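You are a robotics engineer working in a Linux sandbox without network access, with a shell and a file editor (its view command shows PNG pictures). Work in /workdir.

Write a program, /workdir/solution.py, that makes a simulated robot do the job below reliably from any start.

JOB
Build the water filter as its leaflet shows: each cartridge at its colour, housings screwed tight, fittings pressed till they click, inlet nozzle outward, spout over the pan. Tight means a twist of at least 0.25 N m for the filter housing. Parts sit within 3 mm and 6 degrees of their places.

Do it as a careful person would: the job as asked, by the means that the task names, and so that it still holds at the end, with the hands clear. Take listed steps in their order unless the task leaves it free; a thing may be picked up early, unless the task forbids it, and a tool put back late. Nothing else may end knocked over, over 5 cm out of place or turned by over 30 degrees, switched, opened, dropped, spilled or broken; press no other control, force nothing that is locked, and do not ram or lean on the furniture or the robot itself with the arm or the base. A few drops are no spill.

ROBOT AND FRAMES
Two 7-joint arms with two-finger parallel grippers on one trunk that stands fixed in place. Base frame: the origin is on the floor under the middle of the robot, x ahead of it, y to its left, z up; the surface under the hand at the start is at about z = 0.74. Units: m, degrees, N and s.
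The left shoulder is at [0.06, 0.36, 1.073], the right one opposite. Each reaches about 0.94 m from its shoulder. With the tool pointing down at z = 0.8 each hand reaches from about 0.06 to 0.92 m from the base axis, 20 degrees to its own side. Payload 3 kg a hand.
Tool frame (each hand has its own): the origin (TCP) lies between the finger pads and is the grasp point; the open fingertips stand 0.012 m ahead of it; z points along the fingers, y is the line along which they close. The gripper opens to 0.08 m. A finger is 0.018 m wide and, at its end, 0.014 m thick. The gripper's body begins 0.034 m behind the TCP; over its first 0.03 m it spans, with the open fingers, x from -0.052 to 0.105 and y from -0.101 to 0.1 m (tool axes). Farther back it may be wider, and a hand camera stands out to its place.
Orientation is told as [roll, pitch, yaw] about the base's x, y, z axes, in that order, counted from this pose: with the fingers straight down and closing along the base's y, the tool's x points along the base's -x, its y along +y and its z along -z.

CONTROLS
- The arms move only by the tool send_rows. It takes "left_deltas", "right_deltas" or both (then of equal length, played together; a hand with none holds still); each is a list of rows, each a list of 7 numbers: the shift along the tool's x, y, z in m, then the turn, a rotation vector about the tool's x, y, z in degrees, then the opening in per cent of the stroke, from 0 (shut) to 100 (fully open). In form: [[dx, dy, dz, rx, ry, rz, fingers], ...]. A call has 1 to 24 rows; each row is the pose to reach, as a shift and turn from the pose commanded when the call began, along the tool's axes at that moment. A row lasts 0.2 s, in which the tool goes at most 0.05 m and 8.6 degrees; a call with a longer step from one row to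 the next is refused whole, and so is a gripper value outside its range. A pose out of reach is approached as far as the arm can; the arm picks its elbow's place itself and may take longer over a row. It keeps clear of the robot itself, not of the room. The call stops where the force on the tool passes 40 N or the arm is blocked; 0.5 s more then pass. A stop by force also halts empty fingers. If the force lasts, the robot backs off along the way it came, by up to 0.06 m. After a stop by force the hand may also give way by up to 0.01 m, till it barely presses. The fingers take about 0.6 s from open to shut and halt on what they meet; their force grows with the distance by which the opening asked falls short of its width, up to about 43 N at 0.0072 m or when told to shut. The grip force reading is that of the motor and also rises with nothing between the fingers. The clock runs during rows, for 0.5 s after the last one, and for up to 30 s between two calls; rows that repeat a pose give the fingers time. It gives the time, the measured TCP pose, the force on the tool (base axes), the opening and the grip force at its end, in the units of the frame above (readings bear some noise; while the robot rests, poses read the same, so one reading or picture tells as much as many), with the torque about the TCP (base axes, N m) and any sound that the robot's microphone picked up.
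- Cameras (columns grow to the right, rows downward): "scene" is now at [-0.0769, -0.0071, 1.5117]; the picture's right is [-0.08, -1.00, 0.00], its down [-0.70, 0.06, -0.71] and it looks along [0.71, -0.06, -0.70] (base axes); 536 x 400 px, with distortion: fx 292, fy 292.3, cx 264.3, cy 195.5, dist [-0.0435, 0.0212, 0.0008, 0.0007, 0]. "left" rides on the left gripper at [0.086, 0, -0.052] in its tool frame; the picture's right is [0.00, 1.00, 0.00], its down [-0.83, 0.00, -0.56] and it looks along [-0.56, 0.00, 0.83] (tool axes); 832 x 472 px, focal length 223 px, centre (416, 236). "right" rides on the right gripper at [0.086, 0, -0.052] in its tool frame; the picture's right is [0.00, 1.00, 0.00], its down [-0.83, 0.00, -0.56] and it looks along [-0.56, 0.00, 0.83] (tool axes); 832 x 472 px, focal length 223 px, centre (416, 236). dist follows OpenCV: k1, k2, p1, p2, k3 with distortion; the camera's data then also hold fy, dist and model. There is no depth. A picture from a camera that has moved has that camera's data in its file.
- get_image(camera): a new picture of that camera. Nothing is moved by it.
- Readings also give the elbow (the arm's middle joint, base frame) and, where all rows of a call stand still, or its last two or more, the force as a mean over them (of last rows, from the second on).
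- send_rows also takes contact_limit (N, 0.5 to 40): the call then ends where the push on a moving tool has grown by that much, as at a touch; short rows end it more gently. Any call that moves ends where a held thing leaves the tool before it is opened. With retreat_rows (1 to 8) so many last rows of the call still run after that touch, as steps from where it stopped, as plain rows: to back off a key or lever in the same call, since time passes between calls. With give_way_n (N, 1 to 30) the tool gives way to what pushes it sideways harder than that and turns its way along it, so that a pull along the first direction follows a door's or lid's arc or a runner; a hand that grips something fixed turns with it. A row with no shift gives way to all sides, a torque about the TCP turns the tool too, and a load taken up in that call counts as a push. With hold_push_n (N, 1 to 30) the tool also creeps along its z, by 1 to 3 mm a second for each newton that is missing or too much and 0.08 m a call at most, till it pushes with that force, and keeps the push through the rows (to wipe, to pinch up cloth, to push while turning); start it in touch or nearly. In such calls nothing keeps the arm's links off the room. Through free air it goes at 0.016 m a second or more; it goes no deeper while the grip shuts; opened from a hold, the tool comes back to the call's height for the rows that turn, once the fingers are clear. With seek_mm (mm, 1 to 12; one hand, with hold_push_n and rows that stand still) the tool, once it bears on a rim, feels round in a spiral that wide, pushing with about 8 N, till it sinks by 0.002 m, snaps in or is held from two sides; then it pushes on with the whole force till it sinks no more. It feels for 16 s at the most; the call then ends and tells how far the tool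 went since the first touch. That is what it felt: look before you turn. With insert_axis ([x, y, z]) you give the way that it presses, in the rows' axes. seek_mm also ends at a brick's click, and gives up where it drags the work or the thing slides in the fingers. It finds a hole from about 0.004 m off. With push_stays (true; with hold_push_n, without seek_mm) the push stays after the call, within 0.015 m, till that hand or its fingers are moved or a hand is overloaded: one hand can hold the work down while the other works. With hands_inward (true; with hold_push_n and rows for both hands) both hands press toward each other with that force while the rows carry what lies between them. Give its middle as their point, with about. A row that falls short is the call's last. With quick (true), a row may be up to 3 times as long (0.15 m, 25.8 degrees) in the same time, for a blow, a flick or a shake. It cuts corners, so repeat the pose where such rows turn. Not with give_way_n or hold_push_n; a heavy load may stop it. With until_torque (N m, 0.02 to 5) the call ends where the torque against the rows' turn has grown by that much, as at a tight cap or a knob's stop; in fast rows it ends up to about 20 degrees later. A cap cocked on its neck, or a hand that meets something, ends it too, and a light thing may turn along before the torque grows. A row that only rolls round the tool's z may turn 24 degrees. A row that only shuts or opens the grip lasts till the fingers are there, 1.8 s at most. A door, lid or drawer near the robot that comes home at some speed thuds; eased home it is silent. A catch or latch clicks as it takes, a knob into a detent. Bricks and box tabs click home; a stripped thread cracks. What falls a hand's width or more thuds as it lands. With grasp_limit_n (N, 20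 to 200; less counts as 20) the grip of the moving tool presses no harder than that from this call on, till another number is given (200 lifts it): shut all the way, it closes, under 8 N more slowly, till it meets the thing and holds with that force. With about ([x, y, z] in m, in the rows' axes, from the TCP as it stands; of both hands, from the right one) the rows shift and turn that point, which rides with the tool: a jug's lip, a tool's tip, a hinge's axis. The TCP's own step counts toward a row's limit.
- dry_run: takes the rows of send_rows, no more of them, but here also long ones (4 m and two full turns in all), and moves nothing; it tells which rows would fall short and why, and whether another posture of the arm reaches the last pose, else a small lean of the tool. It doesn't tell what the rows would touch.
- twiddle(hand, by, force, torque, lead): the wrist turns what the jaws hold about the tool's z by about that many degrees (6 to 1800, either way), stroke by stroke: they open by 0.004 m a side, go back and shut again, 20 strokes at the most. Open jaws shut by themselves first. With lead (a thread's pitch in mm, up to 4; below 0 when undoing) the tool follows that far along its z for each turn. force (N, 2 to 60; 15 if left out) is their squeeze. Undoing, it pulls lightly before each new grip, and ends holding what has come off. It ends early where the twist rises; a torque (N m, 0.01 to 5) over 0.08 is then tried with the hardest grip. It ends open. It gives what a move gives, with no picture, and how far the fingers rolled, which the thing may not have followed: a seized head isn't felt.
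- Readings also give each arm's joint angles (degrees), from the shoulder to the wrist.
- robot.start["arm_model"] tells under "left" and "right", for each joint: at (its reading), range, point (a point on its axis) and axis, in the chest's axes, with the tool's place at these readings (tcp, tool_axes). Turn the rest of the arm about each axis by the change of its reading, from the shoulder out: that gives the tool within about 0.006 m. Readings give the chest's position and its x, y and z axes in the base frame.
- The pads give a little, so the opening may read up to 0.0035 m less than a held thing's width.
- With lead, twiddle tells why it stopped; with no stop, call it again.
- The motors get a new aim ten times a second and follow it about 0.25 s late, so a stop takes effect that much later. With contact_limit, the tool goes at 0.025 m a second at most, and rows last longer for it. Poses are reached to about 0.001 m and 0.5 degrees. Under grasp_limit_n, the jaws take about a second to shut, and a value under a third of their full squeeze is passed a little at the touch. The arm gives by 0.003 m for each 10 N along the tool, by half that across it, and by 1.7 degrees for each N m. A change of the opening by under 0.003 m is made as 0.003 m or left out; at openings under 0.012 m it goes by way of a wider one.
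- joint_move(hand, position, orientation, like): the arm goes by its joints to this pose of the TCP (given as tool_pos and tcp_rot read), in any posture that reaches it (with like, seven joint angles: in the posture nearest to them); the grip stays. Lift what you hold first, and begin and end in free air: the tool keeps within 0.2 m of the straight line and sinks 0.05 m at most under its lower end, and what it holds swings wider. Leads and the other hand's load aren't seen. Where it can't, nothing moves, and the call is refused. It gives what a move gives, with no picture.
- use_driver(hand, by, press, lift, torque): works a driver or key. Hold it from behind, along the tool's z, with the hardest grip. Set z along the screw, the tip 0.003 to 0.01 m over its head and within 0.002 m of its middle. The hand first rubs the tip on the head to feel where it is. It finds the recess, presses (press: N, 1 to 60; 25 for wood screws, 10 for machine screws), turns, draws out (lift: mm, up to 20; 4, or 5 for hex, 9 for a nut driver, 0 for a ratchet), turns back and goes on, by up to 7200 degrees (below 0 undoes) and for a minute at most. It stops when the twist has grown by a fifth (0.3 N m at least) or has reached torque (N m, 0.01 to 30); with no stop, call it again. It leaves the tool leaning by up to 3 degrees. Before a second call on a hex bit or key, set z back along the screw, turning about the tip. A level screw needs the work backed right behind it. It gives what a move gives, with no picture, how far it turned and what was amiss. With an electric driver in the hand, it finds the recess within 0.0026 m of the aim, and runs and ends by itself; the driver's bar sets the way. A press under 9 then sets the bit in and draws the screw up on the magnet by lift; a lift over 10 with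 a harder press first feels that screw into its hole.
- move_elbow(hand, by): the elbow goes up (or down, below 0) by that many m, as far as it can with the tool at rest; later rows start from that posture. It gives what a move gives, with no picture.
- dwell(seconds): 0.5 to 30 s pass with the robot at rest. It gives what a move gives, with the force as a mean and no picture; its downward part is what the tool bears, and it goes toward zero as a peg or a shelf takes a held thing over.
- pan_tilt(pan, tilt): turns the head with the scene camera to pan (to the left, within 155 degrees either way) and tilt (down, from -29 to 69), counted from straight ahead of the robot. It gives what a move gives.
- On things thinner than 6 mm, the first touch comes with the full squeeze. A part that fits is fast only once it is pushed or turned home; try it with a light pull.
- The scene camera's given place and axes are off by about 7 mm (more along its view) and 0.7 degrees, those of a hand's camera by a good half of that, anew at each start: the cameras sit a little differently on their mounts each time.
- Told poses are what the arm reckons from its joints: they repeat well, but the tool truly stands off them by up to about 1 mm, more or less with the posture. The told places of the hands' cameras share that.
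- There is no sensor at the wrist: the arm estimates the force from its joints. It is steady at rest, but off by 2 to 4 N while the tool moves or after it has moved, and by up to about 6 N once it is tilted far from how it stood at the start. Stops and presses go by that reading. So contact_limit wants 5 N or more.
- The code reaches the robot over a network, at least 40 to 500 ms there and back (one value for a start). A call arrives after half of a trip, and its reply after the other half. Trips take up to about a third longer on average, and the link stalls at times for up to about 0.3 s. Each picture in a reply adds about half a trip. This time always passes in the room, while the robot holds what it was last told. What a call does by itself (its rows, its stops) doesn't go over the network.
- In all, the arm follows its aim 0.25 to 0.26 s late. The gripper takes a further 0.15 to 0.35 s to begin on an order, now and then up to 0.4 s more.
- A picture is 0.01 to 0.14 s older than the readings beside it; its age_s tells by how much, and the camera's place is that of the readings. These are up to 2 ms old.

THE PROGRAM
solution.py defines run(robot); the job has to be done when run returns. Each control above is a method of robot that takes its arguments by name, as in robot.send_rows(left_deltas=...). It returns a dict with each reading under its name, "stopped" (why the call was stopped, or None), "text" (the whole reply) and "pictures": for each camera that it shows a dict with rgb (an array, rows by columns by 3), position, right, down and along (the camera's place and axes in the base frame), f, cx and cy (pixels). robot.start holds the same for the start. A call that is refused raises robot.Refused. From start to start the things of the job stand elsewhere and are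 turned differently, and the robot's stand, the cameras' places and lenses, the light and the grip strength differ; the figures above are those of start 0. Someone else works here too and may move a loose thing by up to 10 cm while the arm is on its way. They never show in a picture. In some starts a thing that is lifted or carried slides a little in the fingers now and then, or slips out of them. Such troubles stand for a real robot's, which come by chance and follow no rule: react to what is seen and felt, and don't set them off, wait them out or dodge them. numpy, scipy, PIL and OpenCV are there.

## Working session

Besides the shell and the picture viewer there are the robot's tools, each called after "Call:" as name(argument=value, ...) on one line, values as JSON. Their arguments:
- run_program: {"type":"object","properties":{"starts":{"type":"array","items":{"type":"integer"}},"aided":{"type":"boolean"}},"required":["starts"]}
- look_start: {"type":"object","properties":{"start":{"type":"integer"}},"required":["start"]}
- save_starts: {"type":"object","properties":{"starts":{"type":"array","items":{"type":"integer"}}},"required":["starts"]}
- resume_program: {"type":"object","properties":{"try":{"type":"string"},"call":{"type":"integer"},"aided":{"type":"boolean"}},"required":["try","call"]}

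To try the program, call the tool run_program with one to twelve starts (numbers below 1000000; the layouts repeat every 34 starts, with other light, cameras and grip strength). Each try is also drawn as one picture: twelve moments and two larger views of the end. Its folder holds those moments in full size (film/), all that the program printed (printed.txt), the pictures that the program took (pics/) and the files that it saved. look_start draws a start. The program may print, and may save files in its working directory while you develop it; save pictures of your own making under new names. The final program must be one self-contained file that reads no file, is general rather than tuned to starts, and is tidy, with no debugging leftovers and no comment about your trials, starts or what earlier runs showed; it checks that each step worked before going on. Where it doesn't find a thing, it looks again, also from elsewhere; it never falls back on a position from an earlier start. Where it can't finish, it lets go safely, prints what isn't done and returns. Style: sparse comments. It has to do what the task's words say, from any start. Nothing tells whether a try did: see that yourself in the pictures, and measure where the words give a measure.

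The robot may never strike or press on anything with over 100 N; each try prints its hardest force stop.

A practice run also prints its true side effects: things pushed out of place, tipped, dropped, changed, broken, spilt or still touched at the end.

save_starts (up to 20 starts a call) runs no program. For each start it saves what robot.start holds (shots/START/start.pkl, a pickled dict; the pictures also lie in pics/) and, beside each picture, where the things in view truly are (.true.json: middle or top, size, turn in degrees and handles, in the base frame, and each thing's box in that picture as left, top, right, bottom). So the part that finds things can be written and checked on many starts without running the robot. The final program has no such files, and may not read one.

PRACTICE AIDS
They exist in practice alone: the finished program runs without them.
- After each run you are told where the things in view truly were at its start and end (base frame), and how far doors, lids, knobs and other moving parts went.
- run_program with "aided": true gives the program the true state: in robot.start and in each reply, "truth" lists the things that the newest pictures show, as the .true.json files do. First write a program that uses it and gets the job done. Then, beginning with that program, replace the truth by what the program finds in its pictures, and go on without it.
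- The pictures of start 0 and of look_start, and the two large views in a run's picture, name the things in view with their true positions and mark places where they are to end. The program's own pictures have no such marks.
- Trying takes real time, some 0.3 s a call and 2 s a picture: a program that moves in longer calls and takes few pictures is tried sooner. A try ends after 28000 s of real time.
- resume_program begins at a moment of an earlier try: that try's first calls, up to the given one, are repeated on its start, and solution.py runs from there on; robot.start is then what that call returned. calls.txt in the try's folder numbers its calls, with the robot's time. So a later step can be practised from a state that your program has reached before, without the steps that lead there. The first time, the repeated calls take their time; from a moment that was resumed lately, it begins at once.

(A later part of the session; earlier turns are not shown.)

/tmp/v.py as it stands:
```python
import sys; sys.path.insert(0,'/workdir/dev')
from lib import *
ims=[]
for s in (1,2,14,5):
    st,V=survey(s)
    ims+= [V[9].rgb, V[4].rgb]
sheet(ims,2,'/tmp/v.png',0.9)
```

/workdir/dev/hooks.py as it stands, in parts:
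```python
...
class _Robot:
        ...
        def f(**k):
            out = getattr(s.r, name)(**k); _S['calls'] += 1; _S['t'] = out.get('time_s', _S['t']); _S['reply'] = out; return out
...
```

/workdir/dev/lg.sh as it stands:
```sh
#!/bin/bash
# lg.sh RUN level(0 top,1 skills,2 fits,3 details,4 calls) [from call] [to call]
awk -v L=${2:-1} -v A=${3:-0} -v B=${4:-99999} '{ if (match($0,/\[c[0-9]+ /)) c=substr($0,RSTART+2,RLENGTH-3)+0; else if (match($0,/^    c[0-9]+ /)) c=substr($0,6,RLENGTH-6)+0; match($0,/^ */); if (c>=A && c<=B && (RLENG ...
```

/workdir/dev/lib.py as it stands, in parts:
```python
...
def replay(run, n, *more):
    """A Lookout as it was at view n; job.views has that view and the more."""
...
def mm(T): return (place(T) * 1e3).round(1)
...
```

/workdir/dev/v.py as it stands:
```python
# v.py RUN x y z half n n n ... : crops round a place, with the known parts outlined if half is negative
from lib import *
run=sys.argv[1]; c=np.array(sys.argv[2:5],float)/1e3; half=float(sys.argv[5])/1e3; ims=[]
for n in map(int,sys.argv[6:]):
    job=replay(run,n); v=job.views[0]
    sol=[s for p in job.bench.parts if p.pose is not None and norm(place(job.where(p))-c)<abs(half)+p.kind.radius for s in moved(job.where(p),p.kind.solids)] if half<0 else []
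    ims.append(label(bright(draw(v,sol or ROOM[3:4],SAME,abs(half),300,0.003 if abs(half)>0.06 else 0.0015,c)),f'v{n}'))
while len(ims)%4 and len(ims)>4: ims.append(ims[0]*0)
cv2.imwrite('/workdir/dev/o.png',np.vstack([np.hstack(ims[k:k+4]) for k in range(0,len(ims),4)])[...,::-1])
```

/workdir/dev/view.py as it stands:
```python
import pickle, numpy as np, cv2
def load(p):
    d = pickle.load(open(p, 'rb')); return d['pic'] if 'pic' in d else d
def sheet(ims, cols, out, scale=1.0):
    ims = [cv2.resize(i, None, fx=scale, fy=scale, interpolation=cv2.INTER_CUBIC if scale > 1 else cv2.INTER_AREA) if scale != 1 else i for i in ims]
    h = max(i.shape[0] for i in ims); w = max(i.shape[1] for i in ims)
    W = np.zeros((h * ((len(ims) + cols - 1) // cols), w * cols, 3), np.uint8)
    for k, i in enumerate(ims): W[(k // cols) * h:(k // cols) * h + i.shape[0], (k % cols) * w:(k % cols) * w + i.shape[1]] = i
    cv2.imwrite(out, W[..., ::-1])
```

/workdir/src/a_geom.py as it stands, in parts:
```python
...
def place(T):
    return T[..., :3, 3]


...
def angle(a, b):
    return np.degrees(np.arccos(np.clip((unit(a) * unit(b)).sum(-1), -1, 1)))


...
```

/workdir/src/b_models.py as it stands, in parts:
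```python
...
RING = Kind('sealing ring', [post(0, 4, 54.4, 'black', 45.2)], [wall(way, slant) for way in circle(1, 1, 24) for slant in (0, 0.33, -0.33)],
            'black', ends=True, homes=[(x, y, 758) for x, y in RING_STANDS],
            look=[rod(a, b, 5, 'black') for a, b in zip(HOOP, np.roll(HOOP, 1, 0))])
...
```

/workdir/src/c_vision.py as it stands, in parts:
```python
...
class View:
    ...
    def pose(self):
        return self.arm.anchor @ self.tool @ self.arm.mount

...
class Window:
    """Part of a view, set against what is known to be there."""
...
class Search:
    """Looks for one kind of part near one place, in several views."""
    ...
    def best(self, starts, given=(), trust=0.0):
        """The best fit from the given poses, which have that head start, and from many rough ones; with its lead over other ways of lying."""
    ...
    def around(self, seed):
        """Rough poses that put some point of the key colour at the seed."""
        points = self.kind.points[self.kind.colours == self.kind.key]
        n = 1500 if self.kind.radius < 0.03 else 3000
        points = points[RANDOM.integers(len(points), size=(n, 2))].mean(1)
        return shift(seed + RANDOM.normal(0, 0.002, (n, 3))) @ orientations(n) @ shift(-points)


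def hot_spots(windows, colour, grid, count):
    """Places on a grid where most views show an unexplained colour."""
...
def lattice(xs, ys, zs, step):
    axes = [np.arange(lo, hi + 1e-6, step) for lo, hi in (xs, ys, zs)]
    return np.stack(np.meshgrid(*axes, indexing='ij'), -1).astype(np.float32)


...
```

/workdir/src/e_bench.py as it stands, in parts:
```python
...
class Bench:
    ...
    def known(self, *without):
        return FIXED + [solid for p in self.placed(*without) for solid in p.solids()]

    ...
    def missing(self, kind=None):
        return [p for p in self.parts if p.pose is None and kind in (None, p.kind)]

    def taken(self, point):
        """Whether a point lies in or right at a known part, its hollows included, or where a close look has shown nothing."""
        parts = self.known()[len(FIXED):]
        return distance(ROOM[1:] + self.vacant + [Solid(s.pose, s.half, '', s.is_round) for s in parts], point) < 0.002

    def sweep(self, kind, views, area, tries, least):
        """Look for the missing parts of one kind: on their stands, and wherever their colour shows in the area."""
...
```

View /workdir/dev/o.png

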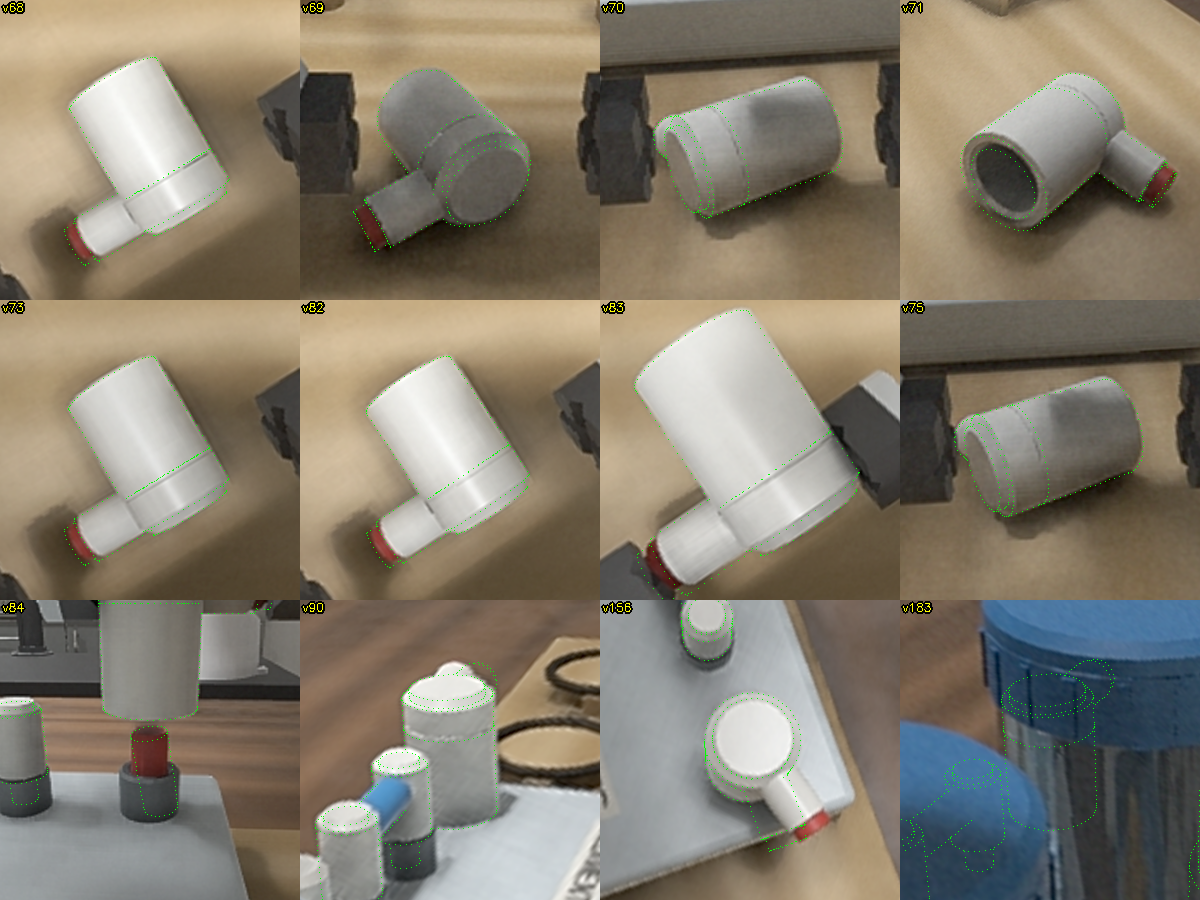

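```bash
cd /workdir; sed -n '/^class Sighting\|^class Found\|^class Search/,$p' src/c_vision.py
```

```text
class Sighting:
    """A pose of a part, with how well its colours fill its shape and what share of its outline lies on edges."""

    def __init__(self, search, pose, matches):
        total, self.seen = search.agreement(pose[None])[:, 0]
        self.pose, self.merit, self.matches, self.lead = pose, search.merit(pose[None])[0], matches, 1
        self.fill, self.edges = total / (self.seen + 0.05), matches.sum() / (len(matches) + 5)
        self.quality = (self.edges + min(self.fill, 0.4) / 4) * (self.merit > -0.15) * (self.seen > 0.3 * len(search.windows))


class Search:
    """Looks for one kind of part near one place, in several views."""

    def __init__(self, kind, views, known, centre, reach, loose=True):
        self.kind, radius = kind, reach + kind.radius
        windows = [w for w in (Window(view, known, centre, radius) for view in views) if not w.empty]
        shares = np.array([w.shows(centre + DIRECTIONS[::4] * kind.radius * 0.6).mean() for w in windows])
        scales = np.array([w.view.lens[0, 0] / max(0.06, apply(inverse(w.pose), centre)[2]) for w in windows])
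        chosen = [k for k in np.argsort(-shares * scales)[:7] if shares[k] > 0.1]
        self.windows, self.sizes = [windows[k] for k in chosen], norm(kind.areas).sum() / 4 * scales[chosen] ** 2
        self.supports = [s for s in known if s.distance(centre) < radius] + ROOM[:1] if loose else []
        self.probes = kind.cloud.points[::len(kind.cloud.points) // 80 + 1]

    def agreement(self, poses):
        return sum(np.array(w.agreement(self.kind, poses)) / size for w, size in zip(self.windows, self.sizes))

    def merit(self, poses):
        merit = self.agreement(poses)[0] / len(self.windows)
        if self.supports:
            gap = distance(self.supports, apply(poses, self.probes)).min(1)
            merit -= 40 * np.maximum(abs(gap - 0.0005) - 0.002, 0)
        return merit

    def climb(self, poses, size, doubt=lambda poses: 0):
        """Better poses by trial and error, the best first."""
        merit = self.merit(poses) - doubt(poses)
        for keep, scale in ((48, 1), (32, 0.7), (20, 0.5), (12, 0.4), (8, 0.3), (6, 0.2), (6, 0.12), (6, 0.08)):
            best = np.argsort(-merit)[:keep]
            poses, merit = poses[best], merit[best]
            n = max(10, min(60, 300 // len(best)))
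            parents = np.repeat(poses, n, 0)
            steps = RANDOM.normal(0, size * scale, (len(parents), 6)) * (RANDOM.random((len(parents), 6)) < 0.55)
            pivots = apply(parents, self.kind.points[RANDOM.integers(len(self.kind.points), size=(len(parents), 1))])[:, 0]
            trials = shift(steps[:, :3]) @ about(pivots, spin(steps[:, 3:] * 1.5 / self.kind.radius)) @ parents
            merits = (self.merit(trials) - doubt(trials)).reshape(-1, n)
            best, better = merits.argmax(1) + np.arange(len(poses)) * n, merits.max(1) > merit
            poses[better], merit[better] = trials[best[better]], merits.max(1)[better]
        return poses[np.argsort(-merit)]

    def refine(self, pose, spread=(0.003,) * 3 + (0.15,) * 3, axes=SAME, reaches=(3, 2.5, 2, 1.5, 1.5), pivot=SAME):
        """Fit the outline; the spread of the pose counts along the given axes, at the pivot. Each view may be a little off."""
        cameras = inverse(np.array([w.pose for w in self.windows]))
        posed = lambda x: nudge(pose @ pivot, (x[:6].reshape(2, 3) @ axes[:3, :3].T).ravel()) @ inverse(pivot)
        play = [0.0004 if len(cameras) > 1 else 1e-6] * 3 * len(cameras)
        x, matches = align([(w, self.kind.seen) for w in self.windows],
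                           lambda x: cameras @ shift(x[6:].reshape(-1, 3)) @ posed(x), [*spread, *play], reaches)
        return Sighting(self, posed(x), matches)

    def rivals(self, pose):
        """The same part in the same place, but the other way round."""
        flips = [turn(axis, 180) for axis in (X, Y, Z)[:3 if self.kind.turns == 1 else 2 if self.kind.turns else 1]]
        flips = flips * (not self.kind.ends) + [turn(Z, 90)] * (self.kind.turns == 2)
        return [pose @ flip for flip in flips]

    def settled(self, pose):
        """The nearest pose in which the part stands or lies flat on what is under it."""
        pose = self.kind.levelled(pose)
        drop = cast(self.supports, apply(pose, self.probes) + Z * 0.01, -Z).min() - 0.01
        return shift(0, 0, -np.clip(drop, -0.01, 0.01)) @ pose

    def at_home(self, pose, home):
        """The fit with the part on its stand, turned as in that pose. The spout sags toward its arch there."""
        pivot, sag = shift(0, 0, 0.016 - self.kind.middle), 2.2 * (self.kind is SPOUT)
        pose = frame(self.kind.levelled(pose)[:3, :3], place(home)) @ pivot @ turn(Y, -sag) @ inverse(pivot)
        spread = (0.0006, 0.0006, 2e-5, 0.008, 0.008, 0.1) if sag else (0.002, 0.002, 2e-5, 3e-4, 3e-4, 0.1)
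        return self.refine(pose, spread, reaches=(4, 3, 2.5, 2, 1.5, 1.5), pivot=pivot)

    def rested(self, found):
        """The fit with the part set down on its stand or on what is under it, if that looks about as good."""
        flat = self.kind.levelled(found.pose)
        askew = mismatch(self.kind, flat, found.pose)[1]
        for home in self.kind.homes:
            if askew < 20 and abs(flat[2, 2]) > 0.9 and norm(place(flat) - place(home)) < 0.02 * (self.kind.turns or 0.2):
                other = self.at_home(flat, home)
                if other.edges > found.edges - 0.15:
                    return other
        alone = sum(s.distance(apply(found.pose, self.probes)).min() < 0.003 for s in self.supports) < 2
        for pose, level in [(flat, True)] * int(askew < 20) + [(found.pose, False)]:
            drop = cast(self.supports, apply(pose, self.kind.cloud.points) + Z * 0.004, -Z).min() - 0.004
            if abs(drop) < 0.0035:
                other = self.refine(lifted(pose, -drop), (0.003, 0.003, 2e-5, *[3e-4 if level else 0.02] * 2, 0.1), reaches=(2.5, 2, 1.5))
                if other.edges > found.edges - (0.2 if alone else 0.12 if askew < 5 or not level else 0.03):
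                    return other
        return found

    def scores(self, found, given=(), trust=0.0):
        most = max(len(f.matches) for f in found) + 5
        return [f.merit + 1.5 * (f.matches - 0.3).sum() / most + self.kind.upright * (f.pose[2, 2] > 0.7) +
                sum((0.08 + trust) * (askew < 25) - 6 * min(off, 0.02) for off, askew in (mismatch(self.kind, pose, f.pose) for pose in given))
                for f in found]

    def best(self, starts, given=(), trust=0.0):
        """The best fit from the given poses, which have that head start, and from many rough ones; with its lead over other ways of lying."""
        if not self.windows:
            return None
        picks = list(given)
        for pose in self.climb(starts, min(0.006, self.kind.radius / 4)) if len(starts) else ():
            if all(np.any(np.array(mismatch(self.kind, pose, other)) > (0.003, 15)) for other in picks):
                picks.append(pose)
        found = [self.refine(pose) for pose in picks[:len(given) + 3]]
        leader = lambda: found[np.argmax(self.scores(found, given, trust))]
        if leader().edges < 0.22:
            return leader()
        found.append(self.refine(self.settled(leader().pose)))
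        for rival in self.rivals(leader().pose):
            found += [self.refine(pose) for pose in (rival, self.climb(rival[None], 0.003)[0])]
        if leader().edges < 0.5:
            found.append(self.refine(self.climb(leader().pose @ spin(RANDOM.normal(0, 0.3, (300, 3))), 0.003)[0]))
        for step in (X, -X, Y, -Y) if leader().edges < 0.65 else ():
            found.append(self.refine(self.settled(leader().pose @ shift(step * min(0.003, self.kind.radius / 10)))))
        best, scores = leader(), self.scores(found, given, trust)
        others = [score for score, f in zip(scores, found) if mismatch(self.kind, best.pose, f.pose)[1] > 30]
        best.lead = max(scores) - max(others + [max(scores) - 1])
        return best

    def around(self, seed):
        """Rough poses that put some point of the key colour at the seed."""
        points = self.kind.points[self.kind.colours == self.kind.key]
        n = 1500 if self.kind.radius < 0.03 else 3000
        points = points[RANDOM.integers(len(points), size=(n, 2))].mean(1)
        return shift(seed + RANDOM.normal(0, 0.002, (n, 3))) @ orientations(n) @ shift(-points)


def hot_spots(windows, colour, grid, count):
    """Places on a grid where most views show an unexplained colour."""
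    total, seen = np.zeros((2, *grid.shape[:3]), np.float32)
    for window in windows:
        q = apply(inverse(window.pose).astype(np.float32), grid)
        index = window.index(window.view.pixels(q))
        shown = (q[..., 2] > 0.02) & (q[..., 2] < window.free.take(index))
        total += shown * window.evidence(colour).take(index)
        seen += shown
    heat = ndimage.gaussian_filter(np.maximum(total / (seen + 1) - 0.2, 0), 1)
    peaks = (heat == ndimage.maximum_filter(heat, 7)) & (heat > 0.015)
    return grid[peaks][np.argsort(-heat[peaks])[:count]]


def lattice(xs, ys, zs, step):
    axes = [np.arange(lo, hi + 1e-6, step) for lo, hi in (xs, ys, zs)]
    return np.stack(np.meshgrid(*axes, indexing='ij'), -1).astype(np.float32)


def find_base(views):
    """Where the filter's base stands, roughly, by matching its plan with the views laid flat; and how well it matches."""
    ground = lattice((0.25, 1.05), (-0.6, 0.6), (0.782, 0.782), 0.002)[:, :, 0]
    total, count = 0, 1e-3
    for view in views:
        window, points = Window(view, []), apply(view.arm.anchor, ground)
        shown = window.shows(points)[..., None]
        total, count = total + shown * sample(window.tints(), view.project(points)), count + shown
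    flat = (np.where(count > 0.5, total / count, TINTS['table'][:3]) * (1, 1, 0.4)).astype(np.float32)
    solids, found = BOARD[:1] + SLAB[1:] + SOCKETS + MOUNTS + LABELS, []
    above = lattice((-0.09, 0.09), (-0.2, 0.2), (1, 1), 0.002)[:, :, 0]
    for yaw in range(-20, 21, 2):
        top = np.argmin([s.moved(turn(Z, yaw)).cast(above, -Z) for s in solids], 0)
        plan = np.array([TINTS[s.colour][:3] for s in solids])[top] * (1, 1, 0.4)
        _, match, _, (column, row) = cv2.minMaxLoc(cv2.matchTemplate(flat, plan.astype(np.float32), cv2.TM_CCOEFF_NORMED))
        found.append((shift(*(ground[row, column] - above[0, 0])[:2], 0) @ turn(Z, yaw), match))
    return max(found, key=lambda f: f[1])


def calibrate(arm, views):
    """Set the camera's mount, its colour balance and the arm's anchor from views of the finger pads and of the base.

    It gives the share of their outlines that lie on edges.
    """
    still = copy.copy(views[0])
    still.hand, still.rgb = list, np.mean([view.rgb for view in views], 0)
    grip = Kind('pads', pads(still.gap))
    rest = still.tool @ shift(0, 0, grip.middle)
    found = arm.anchor @ rest
    still.rgb *= 34 / np.percentile(Window(still, [], place(found), grip.radius).smooth, 1, axis=(0, 1))
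    search = Search(grip, [still], [], place(found), 0.02, loose=False)
    for size in (0.005, 0.002, 0.0007):
        trials = found @ shift(RANDOM.normal(0, size, (1500, 3)))
        found = trials[search.merit(trials).argmax()]
    mount = arm.mount = shift(0, 0, grip.middle) @ inverse(found) @ still.pose

    base = find_base(views)[0]
    arm.anchor = inverse(base)
    pairs = [(Window(still, []), grip.solids)] * 4 + [(Window(v, SLAB + MOUNTS), SOCKETS + LABELS) for v in views]
    tools = inverse(np.array([window.view.tool for window, _ in pairs]))
    mounted = lambda x: shift(x[:3]) @ spin(x[3:6]) @ mount
    stood = lambda x: base @ shift(x[6:9]) @ spin(Z * x[9])
    things = lambda x: np.array([rest] * 4 + [stood(x) @ shift(play) for play in x[10:].reshape(-1, 3)])
    spread = [0.002] * 3 + [0.012] * 3 + [0.005] * 3 + [0.02] + [0.0002] * 3 * len(views)
    x, edges = align(pairs, lambda x: inverse(mounted(x)) @ tools @ things(x), spread, (6, 5, 4, 3, 3, 2, 2, 1.5, 1.5))
    arm.mount, arm.anchor, arm.datum = mounted(x), inverse(stood(x)), inverse(stood(x))

    bare = lattice((-0.035, -0.012), (-0.07, 0.15), (0.785, 0.785), 0.005).reshape(-1, 3)
    pale = np.vstack([sample(w.smooth, w.view.project(bare))[w.shows(bare)] for w, _ in pairs[4:]])
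    arm.balance = 1 / np.median(pale / pale.mean(1, keepdims=True), 0)
    return edges.mean()
```

```bash
cd /workdir; W=170 dev/lg.sh 025_start10 3 560 830 | grep -v "w/o\|audit\|^==\|RECOVER\|register" | head -70
```

```text
  LOCATE v[86, 87] drip pan (-40.1 -134.9 788.9) -> (-39.7 -135.6 789.2) tilt 2 turn 2.2 q 0.64 e 0.54 f 0.58 s 2.1 lead 0.53
DONE drip pan off [ 0.3 -0.6  0.5] turn 2.2 [c563 t1340.0 r2105 u261]
  plan direct sealing ring (-45.0 340.4 760.0) tilt 0  5.3 l w6+16 lean 18 32.8s
  plan direct sealing ring (-44.9 250.4 760.0) tilt 0  5.3 l w6+16 lean 18 31.6s
  plan direct sealing ring (50.4 -365.4 760.0) tilt 0  5.3 r w6+16 lean 18 22.3s
 TAKE direct sealing ring 5.3 l w6+16 lean 18 tcp (-0.0 -27.6 10.4) [c563 t1340.0 r2192 u283]
  LOCATE v[88, 89] sealing ring (-45.0 340.4 760.0) -> (-44.2 340.3 760.0) tilt 0 turn 0.0 q 0.68 e 0.58 f 0.86 s 2.3 lead 1.00
   lower 5 N -> -1.4 clicks 1 xy [-0.2 -0.3]
  INHAND v90 (-0.1 23.0 19.6) d [ 0.2  0.6 -1.4] r [-0.9  4.6  0.2] #15 q 0.79 e 0.69 f 0.59 s 0.9 lead 1.00
 INSERT sealing ring [c583 t1410.9 r2233 u286]
    c584 1420.7 l send_  p=(-44.0 312.7 879.6) F=[-1.0, 0.0, -2.0] gap=0.0 ! ['stopped in row 4 (left hand): the held thing left the tool']
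 TROUBLE the part slipped out of the fingers
 SEARCH sealing ring [c585 t1422.3 r2242 u286]
  FOUND sealing ring (154.0 156.0 841.1) tilt 82 az 166 least 0.47 last q 0.57 e 0.49 f 0.34 s 1.2 lead 1.00
  plan direct sealing ring (154.0 156.0 841.1) tilt 82  6.1 l w6+16 lean 76 97.3s
  plan direct sealing ring (-44.9 250.4 760.0) tilt 0  5.3 l w6+16 lean 18 19.6s
  plan direct sealing ring (50.4 -365.4 760.0) tilt 0  5.3 r w6+16 lean 18 15.9s
 TAKE direct sealing ring 5.3 l w6+16 lean 18 tcp (-27.6 0.0 10.4) [c709 t1788.9 r3111 u447]
  LOCATE v[121, 122] sealing ring (-44.9 250.4 760.0) -> (-44.7 249.9 760.0) tilt 0 turn 0.0 q 0.74 e 0.64 f 0.48 s 2.3 lead 1.00
   lower 5 N -> -1.9 clicks 1 xy [ 0.6 -0.3]
  INHAND v123 (0.2 23.0 19.5) d [-0.4  0.3 -0.6] r [ 0.1 -0.   0. ] #0 q 0.76 e 0.67 f 0.35 s 0.9 lead 1.00
 INSERT sealing ring [c729 t1855.9 r3146 u449]
  carried to (40.0 125.0 809.5) tilt 0 lean 18 [c732 t1867.1 r3155 u450]
  INHAND v124 (-0.2 23.3 18.9) d [0.  0.1 0. ] r [ 0.1  0.3 -0. ] #0 q 0.77 e 0.67 f 0.67 s 0.9 lead 1.00
   lower 5 N -> 11.6 clicks 1 xy [-0.3 -0.3]
  LOCATE v[125, 126] sealing ring (40.0 125.0 784.5) -> (39.7 124.9 781.8) tilt 1 turn 0.8 q 0.78 e 0.68 f 0.81 s 1.8 lead 1.00
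DONE sealing ring off [-0.3 -0.1  0.3] turn 0.8 [c745 t1888.1 r3173 u452]
  plan direct sealing ring (154.0 156.0 841.1) tilt 82  6.1 r w6+16 lean 76 49.0s
  plan direct sealing ring (50.4 -365.4 760.0) tilt 0  5.3 r w6+16 lean 18 8.1s
 TAKE direct sealing ring 5.3 r w6+16 lean 18 tcp (-7.2 26.7 10.4) [c745 t1888.1 r3230 u490]
  LOCATE v[127, 128] sealing ring (50.4 -365.4 760.0) -> (50.5 -365.0 760.0) tilt 0 turn 0.0 q 0.70 e 0.60 f 0.73 s 2.3 lead 1.00
   lower 5 N -> -1.0 clicks 5 xy [-0.1  0.3]
  INHAND v129 (-0.4 -23.0 19.9) d [ 0.1 -0.6 -0.5] r [ 0.1 -0.  -0.1] #0 q 0.76 e 0.66 f 0.62 s 0.9 lead 1.00
 INSERT sealing ring [c765 t1951.2 r3259 u492]
  carried to (40.0 40.0 809.5) tilt 0 lean 18 [c768 t1959.1 r3265 u493]
  INHAND v130 (-0.3 -23.6 19.4) d [-0. -0.  0.] r [-0.1 -0.  -0. ] #0 q 0.76 e 0.66 f 0.56 s 0.9 lead 1.00
   lower 5 N -> 9.8 clicks 5 xy [-0.  -0.4]
  LOCATE v[131, 132] sealing ring (40.0 40.0 784.5) -> (39.7 39.5 781.8) tilt 0 turn 0.4 q 0.80 e 0.70 f 0.80 s 1.3 lead 1.00
DONE sealing ring off [-0.3 -0.5  0.3] turn 0.4 [c782 t1981.3 r3285 u495]
  plan direct sealing ring (154.0 156.0 841.1) tilt 82  6.1 r w6+16 lean 76 127.6s
 TAKE direct sealing ring 6.1 r w6+16 lean 76 tcp (-20.7 17.9 9.5) [c782 t1981.3 r3412 u537]
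  LOCATE v[133, 134] sealing ring (154.0 156.0 841.1) -> LOST q 0.00 e 0.47 f 0.36 s 0.5 lead 0.06
 STUDY sealing ring [c792 t2026.5 r3430 u538]
  LOCATE v[133, 135, 136, 137] sealing ring (154.0 156.0 841.1) -> LOST q 0.00 e 0.42 f 0.12 s 0.1 lead 0.07
 TROUBLE the sealing ring isn't where it was
 SEARCH sealing ring [c811 t2072.4 r3461 u542]
  FOUND sealing ring (102.6 275.2 800.0) tilt 93 az 100 least 0.47 last q 0.53 e 0.43 f 0.54 s 0.3 lead 0.08
  plan direct sealing ring (102.6 275.2 800.0) tilt 93  none 59.0s
  plan stand sealing ring (102.6 275.2 800.0) tilt 93  none 72.8s
```

```bash
cd /workdir; dev/py dev/v.py 025_start10 -45 300 760 -90 89 90 91 92 93 121 122 123
```

```text
(no output)
```

View /workdir/dev/o.png

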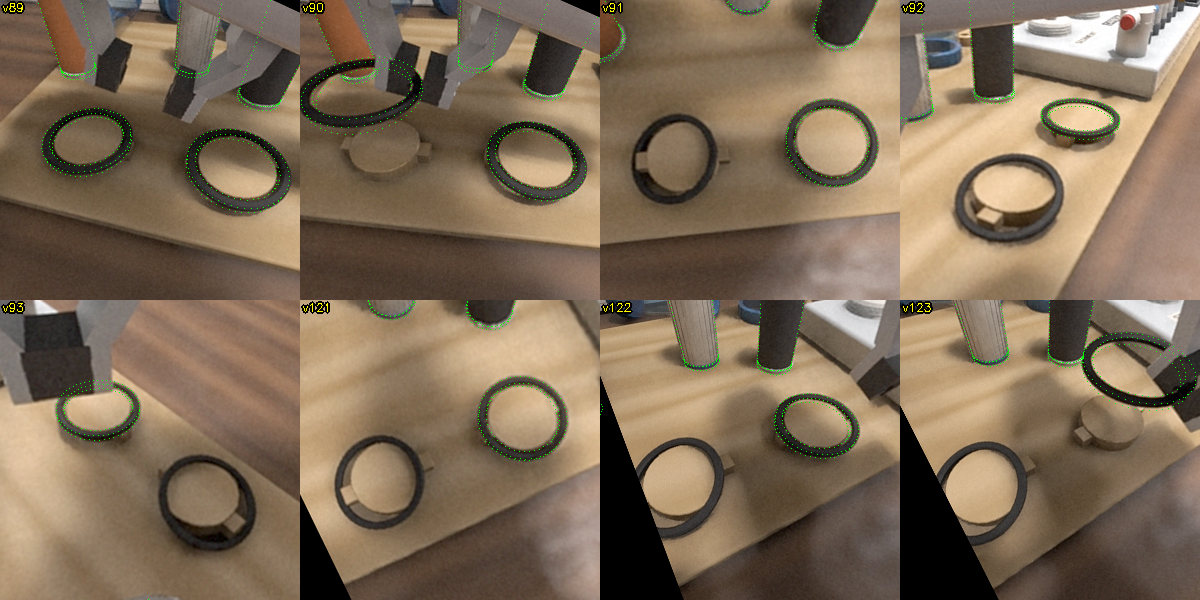

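```bash
cd /workdir; sed -n '1,/^class Sighting/p' src/c_vision.py; cat > dev/t9.py <<'E'
from lib import *
job=replay('025_start10',91,92,93); b=job.bench; kind=RING
print([p.kind.name for p in b.missing()])
grid=lattice((-0.2,0.12),(0.17,0.5),(0.744,0.817),0.004)
for spot in hot_spots([Window(v,b.known()) for v in job.views],'black',grid,8):
    s=Search(kind,job.views,b.known(),spot,kind.radius); t=time.time(); f=s.best(s.around(spot))
    print((spot*1e3).round(),b.taken(spot),mm(f.pose),'tilt %.0f q %.2f e %.2f f %.2f merit %.2f'%(angle(f.pose[:3,2],Z),f.quality,f.edges,f.fill,f.merit),b.taken(place(f.pose)),'%.1fs'%(time.time()-t))
E
dev/py dev/t9.py
```

```text
# Seeing. Colours are told by warmth, greenness and brightness, as logarithms: their means, then their spreads.

TINTS = {'table': (0.5, -0.02, 4.2, 0.14, 0.025, 0.4), 'board': (0.54, 0.06, 4.7, 0.09, 0.025, 0.45),
         'pale': (-0.01, 0, 5.1, 0.035, 0.015, 0.3), 'grey': (-0.03, 0, 4.3, 0.05, 0.02, 0.4),
         'white': (0.12, 0, 5.0, 0.08, 0.02, 0.35), 'black': (0.15, 0.003, 3.55, 0.19, 0.03, 0.32),
         'blue': (-0.72, 0.08, 4.3, 0.2, 0.05, 0.5), 'red': (1.25, -0.37, 4.0, 0.22, 0.07, 0.5),
         'orange': (1.1, -0.02, 4.3, 0.16, 0.05, 0.45), 'brass': (1.45, 0.36, 4.1, 0.3, 0.07, 0.7),
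         'shade': (0.3, 0.015, 4.6, 0.08, 0.02, 0.3), 'metal': (0.1, 0, 4.8, 0.13, 0.03, 0.55), 'clear': (-0.08, 0.02, 4.2, 0.2, 0.04, 0.5)}
NEAR = 0.13
COLOUR = {name: k for k, name in enumerate([*TINTS, 'any'])}


def likelihood(tints, colour):
    warm, green, bright, *spreads = TINTS[colour]
    across = tints[..., 1] - tints[..., 0] * (green / warm)
    misses = (tints[..., 0] - warm, across, tints[..., 2] - bright)
    return (1 + sum((miss / s) ** 2 for miss, s in zip(misses, spreads)) / 5) ** -4 / float(np.prod(spreads))


def sample(image, pixels):
    flat = pixels.reshape(len(pixels), -1, 2).astype(np.float32)
    return cv2.remap(image, flat, None, cv2.INTER_LINEAR, borderMode=cv2.BORDER_REPLICATE).reshape(*pixels.shape[:-1], 3)


class View:
    """A picture of a hand camera."""

    def __init__(self, arm, picture):
        self.arm, self.rgb, self.tool, self.gap = arm, picture['rgb'], arm.told, arm.gap
        self.lens = np.array([[picture['f'], 0, picture['cx'] - 0.5], [0, picture['f'], picture['cy'] - 0.5], [0, 0, 1]])
        self.size = np.array(self.rgb.shape[1::-1])

    @property
    def pose(self):
        return self.arm.anchor @ self.tool @ self.arm.mount

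    def pixels(self, points):
        """Where points in the camera's own frame show."""
        return (points @ self.lens.T)[..., :2] / np.maximum(points[..., 2:], 1e-3)

    def project(self, points):
        return self.pixels(apply(inverse(self.pose), points))

    def hand(self):
        return moved(self.arm.anchor @ self.tool, fingers(self.gap) + [PALM[1], PALM_IN_VIEW])

    def bounds(self, corners):
        """The pixel bounds of a box, as (left, top), (right, bottom)."""
        q = apply(inverse(self.pose), corners)
        front, back = q[q[:, 2] > 0.005], q[q[:, 2] <= 0.005]
        if not len(front):
            return np.zeros((2, 2), int)
        cut = front[:, None] + (back - front[:, None]) * (front[:, None, 2:] - 0.005) / (front[:, None, 2:] - back[:, 2:])
        pixels = self.pixels(np.vstack([front, cut.reshape(-1, 3)]))
        return np.clip([pixels.min(0), pixels.max(0) + 2], 0, self.size).astype(int)

    def render(self, solids, lo, hi):
        """Depth and colour of the solids between two pixels."""
        pose = self.pose
        grid = np.dstack(np.broadcast_arrays(np.arange(lo[0], hi[0]), np.arange(lo[1], hi[1])[:, None], 1))
        rays = grid @ (pose[:3, :3] @ np.linalg.inv(self.lens)).T
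        depth, colour = np.full(grid.shape[:2], 9.0), np.full(grid.shape[:2], COLOUR['any'])
        for solid in solids:
            a, b = np.clip(self.bounds(solid.corners()), lo, hi) - lo
            if (b > a).all():
                area = np.s_[a[1]:b[1], a[0]:b[0]]
                hit = solid.cast(place(pose), rays[area])
                colour[area][hit < depth[area]] = COLOUR[solid.colour]
                depth[area] = np.minimum(depth[area], hit)
        return depth, colour


class Window:
    """Part of a view, set against what is known to be there."""

    def __init__(self, view, known, centre=None, radius=0.0):
        self.view, self.pose = view, view.pose
        self.lo, self.hi = np.zeros(2, int), view.size
        if centre is not None:
            self.lo, self.hi = view.bounds(Solid(shift(centre), [radius] * 3, '').corners())
        self.empty = (self.hi - self.lo < 4).any()
        if self.empty:
            return
        self.smooth = cv2.GaussianBlur(view.rgb[self.lo[1]:self.hi[1], self.lo[0]:self.hi[0]].astype(np.float32), (0, 0), 0.7)
        self.depth, self.behind = view.render(known + view.hand(), self.lo, self.hi)
        self.free = ndimage.minimum_filter(self.depth, 3) + 0.003
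        self.free[[0, -1]] = self.free[:, [0, -1]] = 0
        self.maps = {}

    def tints(self):
        r, g, b = np.moveaxis(np.log(self.smooth * self.view.arm.balance.astype(np.float32) + 6), -1, 0)
        return np.dstack([r - b, g - (r + b) / 2, (r + g + b) / 3])

    def evidence(self, colour):
        """From -1 to 1: how much better the colour explains each pixel than the known things do."""
        if not self.maps:
            tints = self.tints()
            each = np.array([likelihood(tints, name) for name in TINTS])
            each = np.concatenate([each, 3 * each.mean(0)[None]])
            known = ndimage.maximum_filter(np.take_along_axis(each, self.behind[None], 0)[0], 1)
            self.maps = {'tints': tints, 'known': known + 0.03 * each[-1]}
        if colour not in self.maps:
            chance = likelihood(self.maps['tints'], colour)
            if colour in ('white', 'metal'):
                chance += 0.4 * likelihood(self.maps['tints'], 'shade')
            self.maps[colour] = np.clip(np.log(chance / self.maps['known']) / 1.5, {'metal': -0.4, 'white': -0.7}.get(colour, -1), 1)
        return self.maps[colour]

    def index(self, pixels):
        inside = np.clip(pixels - self.lo + 0.5, 0, self.hi - self.lo - 1).astype(np.int32)
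        return inside[..., 1] * self.depth.shape[1] + inside[..., 0]

    def shows(self, points):
        q = apply(inverse(self.pose), points)
        return (q[..., 2] > 0.02) & (q[..., 2] < self.free.take(self.index(self.view.pixels(q))))

    def agreement(self, kind, poses):
        """For each pose of a part: the evidence summed over its pixels, and how many pixels those are."""
        relative = (inverse(self.pose) @ poses).astype(np.float32)
        eye = place(inverse(relative)).astype(np.float32)
        q = apply(relative, kind.points)
        index = self.index(self.view.pixels(q))
        area = np.maximum(eye @ kind.areas.T - (kind.areas * kind.points).sum(1), 0) * self.view.lens[0, 0] ** 2
        area *= kind.open_to[(eye @ DIRECTIONS.T).argmax(1)] * (q[..., 2] > 0.02) * (q[..., 2] < self.free.take(index))
        area /= np.maximum(q[..., 2], 0.02) ** 3
        total = sum((self.evidence(c).take(index[:, kind.colours == c]) * area[:, kind.colours == c]).sum(1)
                    for c in np.unique(kind.colours))
        return total, area.sum(1)

    def edges(self, solids, relative, reach):
        """Visible outline points of the solids, their normals in the picture, and the offset and strength of the edge there.

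        Offsets count in pixels, or in larger units where a point is very near; the normals are shortened to match.
        """
        eye = place(inverse(relative))
        step = max(0.001, norm(eye - np.mean([place(s.pose) for s in solids], 0)) / 110)
        points, along = (np.vstack(x) for x in zip(*[s.outline(eye, step) for s in solids]))
        keep = self.shows(apply(self.pose @ relative, points))
        points, along = points[keep], along[keep]
        keep = (cast(solids, eye, points - eye, 1e-4) > 0.999) & (distance(solids, points) > -1e-4)
        beside = np.cross(unit(points - eye), along) * 4e-4
        left, right = (cast(solids, eye, points + s * beside - eye) for s in (-1, 1))
        keep &= np.abs(np.minimum(left, 9) + np.minimum(right, 9) - 2) * norm(points - eye) > 2e-4
        points, along = points[keep], along[keep]
        if not len(points):
            return points, np.zeros((0, 2)), np.zeros(0), np.zeros(0)
        pixels = self.view.pixels(apply(relative, points))
        tangent = unit(self.view.pixels(apply(relative, points + along * 1e-4)) - pixels)
        normal, scale = tangent[:, ::-1] * (-1, 1), np.clip(NEAR / apply(relative, points)[:, 2:], 1, 4)
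        steps = np.arange(-reach - 0.75, reach + 0.8, 0.25)
        line = (pixels - self.lo)[:, None] + (normal * scale)[:, None] * steps[:, None]
        profile = sum(sample(self.smooth, line + tangent[:, None] * t) for t in (-1, 0, 1)) / 3
        slope = norm(profile[:, 4:] - profile[:, :-4])
        peaks = slope[:, 1:-1] * (slope[:, 1:-1] >= np.maximum(slope[:, 2:], slope[:, :-2]))
        k, rows = (peaks * np.exp(-(steps[3:-3] / reach) ** 2 / 2)).argmax(1), np.arange(len(points))
        a, b, c = (slope[rows, k + i] for i in range(3))
        offset = steps[k + 3] + np.clip((c - a) / (8 * (2 * b - a - c) + 1e-6), -0.2, 0.2)
        contrast = peaks[rows, k] / np.clip(profile.mean((1, 2)) / 110, 0.5, 1)
        return points, normal / scale, offset, np.clip((contrast - 3) / 15, 0, 1)


def align(pairs, relative, spread, reaches):
    """The numbers x, of about that spread, that lay outlines on edges, and the share of each outline that has an edge.

    Each pair is a window and some solids; relative(x) gives their poses in the cameras' frames.
    """
    x, spread = np.zeros(len(spread)), np.array(spread)
    for reach in reaches:
        poses = relative(x * spread)
        slopes = np.array([relative((x + 1e-3 * e) * spread) - poses for e in np.eye(len(x))]) / 1e-3
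        rows = []
        for k, (window, solids) in enumerate(pairs):
            points, normal, offset, strength = window.edges(solids, poses[k], reach)
            q, dq = apply(poses[k], points), apply(slopes[:, k], points)
            flow = (dq[..., :2] - dq[..., 2:] * q[:, :2] / q[:, 2:]) / q[:, 2:] * window.view.lens[0, 0]
            rows.append(((flow * normal).sum(2).T, offset, strength))
        J, offset, strength = (np.concatenate(column) for column in zip(*rows))
        step = np.zeros(len(x))
        for _ in range(6):
            weight = 0.4 * strength / (1 + ((offset - J @ step) * 3 / reach) ** 2)
            step = np.linalg.solve(J.T @ (J * weight[:, None]) + np.eye(len(x)), J.T @ (weight * offset) - x)
        x += step
    return x * spread, np.minimum(2 * strength, 1) * np.exp(-((offset - J @ step) / 0.8) ** 2)


def orientations(n):
    """Random turns: mostly as a part stands or lies, some quite free."""
    tilt = RANDOM.choice([0, 90, 180], n, p=[0.35, 0.6, 0.05]) + RANDOM.normal(0, 1, n) * RANDOM.choice([1, 12, 45], n)
    roll = RANDOM.choice([0, 90, 180, 270], n) + RANDOM.normal(0, 1, n) * RANDOM.choice([1, 15], n)
    return turn(Z, RANDOM.uniform(0, 360, n)) @ turn(Y, tilt) @ turn(Z, roll)


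def mismatch(kind, a, b):
    """How far apart two poses of a part are: in m, and in degrees of a turn that shows."""
    R = (inverse(a) @ b)[..., :3, :3]
    tilt = angle(R[..., 2], Z)
    if kind.ends:
        tilt = np.minimum(tilt, 180 - tilt)
    twist = angle(R[..., 0], X) if kind.turns else 0
    return norm(place(a) - place(b)), np.maximum(tilt, np.minimum(twist, 180 - twist) if kind.turns == 2 else twist)


class Sighting:
['sealing ring']
[-64. 358. 752.] False [-44.6 346.5 758.2] tilt 15 q 0.81 e 0.71 f 0.68 merit 0.80 False 0.5s
[ 48. 394. 812.] True [ 70.  402.8 810.8] tilt 93 q 0.50 e 0.47 f 0.11 merit 0.05 False 1.0s
[120. 218. 764.] False [132.6 196.9 758. ] tilt 5 q 0.00 e 0.46 f 0.45 merit 0.06 True 1.2s
[ 72. 398. 816.] False [ 75.2 408.9 808.3] tilt 83 q 0.58 e 0.48 f 0.39 merit 0.15 False 0.9s
[120. 306. 816.] False [ 96.1 275.9 814.9] tilt 39 q 0.58 e 0.48 f 0.58 merit 0.15 False 0.6s
[-32. 366. 752.] False [-44.6 346.5 758.2] tilt 15 q 0.82 e 0.72 f 0.69 merit 0.86 False 0.5s
[108. 282. 816.] False [104.4 256.  812.7] tilt 12 q 0.46 e 0.39 f 0.30 merit 0.19 False 0.5s
[-20. 350. 756.] False [-44.6 346.5 758.2] tilt 15 q 0.81 e 0.71 f 0.67 merit 0.86 False 0.5s
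```

```bash
cd /workdir; cat > dev/t9.py <<'E'
from lib import *
job=replay('025_start10',91,92,93); b=job.bench; kind=RING
at=(-0.044,0.34)
for least in (0.58,):
    b.sweep(kind,job.views,[(m-0.17,m+0.17) for m in at],3,least); print([mm(p.pose) for p in b.parts if p.kind is RING and p.pose is not None])
for v in job.views: print(mm(v.pose))
E
dev/py dev/t9.py; W=170 dev/lg.sh 025_start10 4 583 600
```

```text
[array([-44.9, 250.4, 760. ]), array([  50.4, -365.4,  760. ])]
[-103.   307.1  953. ]
[-125.   479.5  881.9]
[ 58.4 400.3 923.9]
 INSERT sealing ring [c583 t1410.9 r2233 u286]
    c584 1420.7 l send_  p=(-44.0 312.7 879.6) F=[-1.0, 0.0, -2.0] gap=0.0 ! ['stopped in row 4 (left hand): the held thing left the tool']
 TROUBLE the part slipped out of the fingers
 RECOVER sealing ring [c584 t1420.7 r2241 u286]
    c585 1422.3 l send_  p=(-44.3 312.4 930.3) F=[0.0, 1.0, -2.0] gap=0.0 
== sealing ring (40.0 125.0 781.5) [c585 t1422.3 r2242 u286]
 SEARCH sealing ring [c585 t1422.3 r2242 u286]
    c586 1424.9 l joint  p=(-17.6 309.5 898.0) F=[0.0, 1.0, -0.0] gap=0.0 dq=0 
    c587 1426.4 l dwell  p=(-17.4 309.6 898.2) F=[0.0, 1.0, -0.0] gap=0.0 
    c589 1430.9 l joint  p=(-49.6 439.0 827.3) F=[-0.0, 1.0, -2.0] gap=0.0 dq=1 
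    c590 1432.4 l dwell  p=(-49.6 438.9 827.1) F=[-0.0, 1.0, -2.0] gap=0.0 
    c592 1437.4 l joint  p=(-11.3 384.5 846.3) F=[0.0, 1.0, -0.0] gap=0.0 dq=1 
    c593 1439.4 l joint  p=(18.0 324.5 869.0) F=[1.0, 1.0, -2.0] gap=0.0 dq=1 
    c594 1440.8 l dwell  p=(18.0 324.9 868.9) F=[1.0, 1.0, -2.0] gap=0.0 
    c596 1470.3 l send_  p=(17.5 324.7 929.5) F=[0.0, 3.0, -2.0] gap=0.0 
    c597 1472.3 l send_  p=(17.8 324.7 930.2) F=[1.0, 5.0, 1.0] gap=80.0 
    c598 1475.2 l joint  p=(12.9 233.0 931.5) F=[0.0, 3.0, -1.0] gap=80.0 dq=0 
    c599 1477.4 l joint  p=(-6.7 139.9 933.7) F=[2.0, 3.0, -1.0] gap=80.0 dq=1 
    c600 1479.6 l joint  p=(-44.2 51.2 934.8) F=[2.0, 1.0, -1.0] gap=80.0 dq=0 
```

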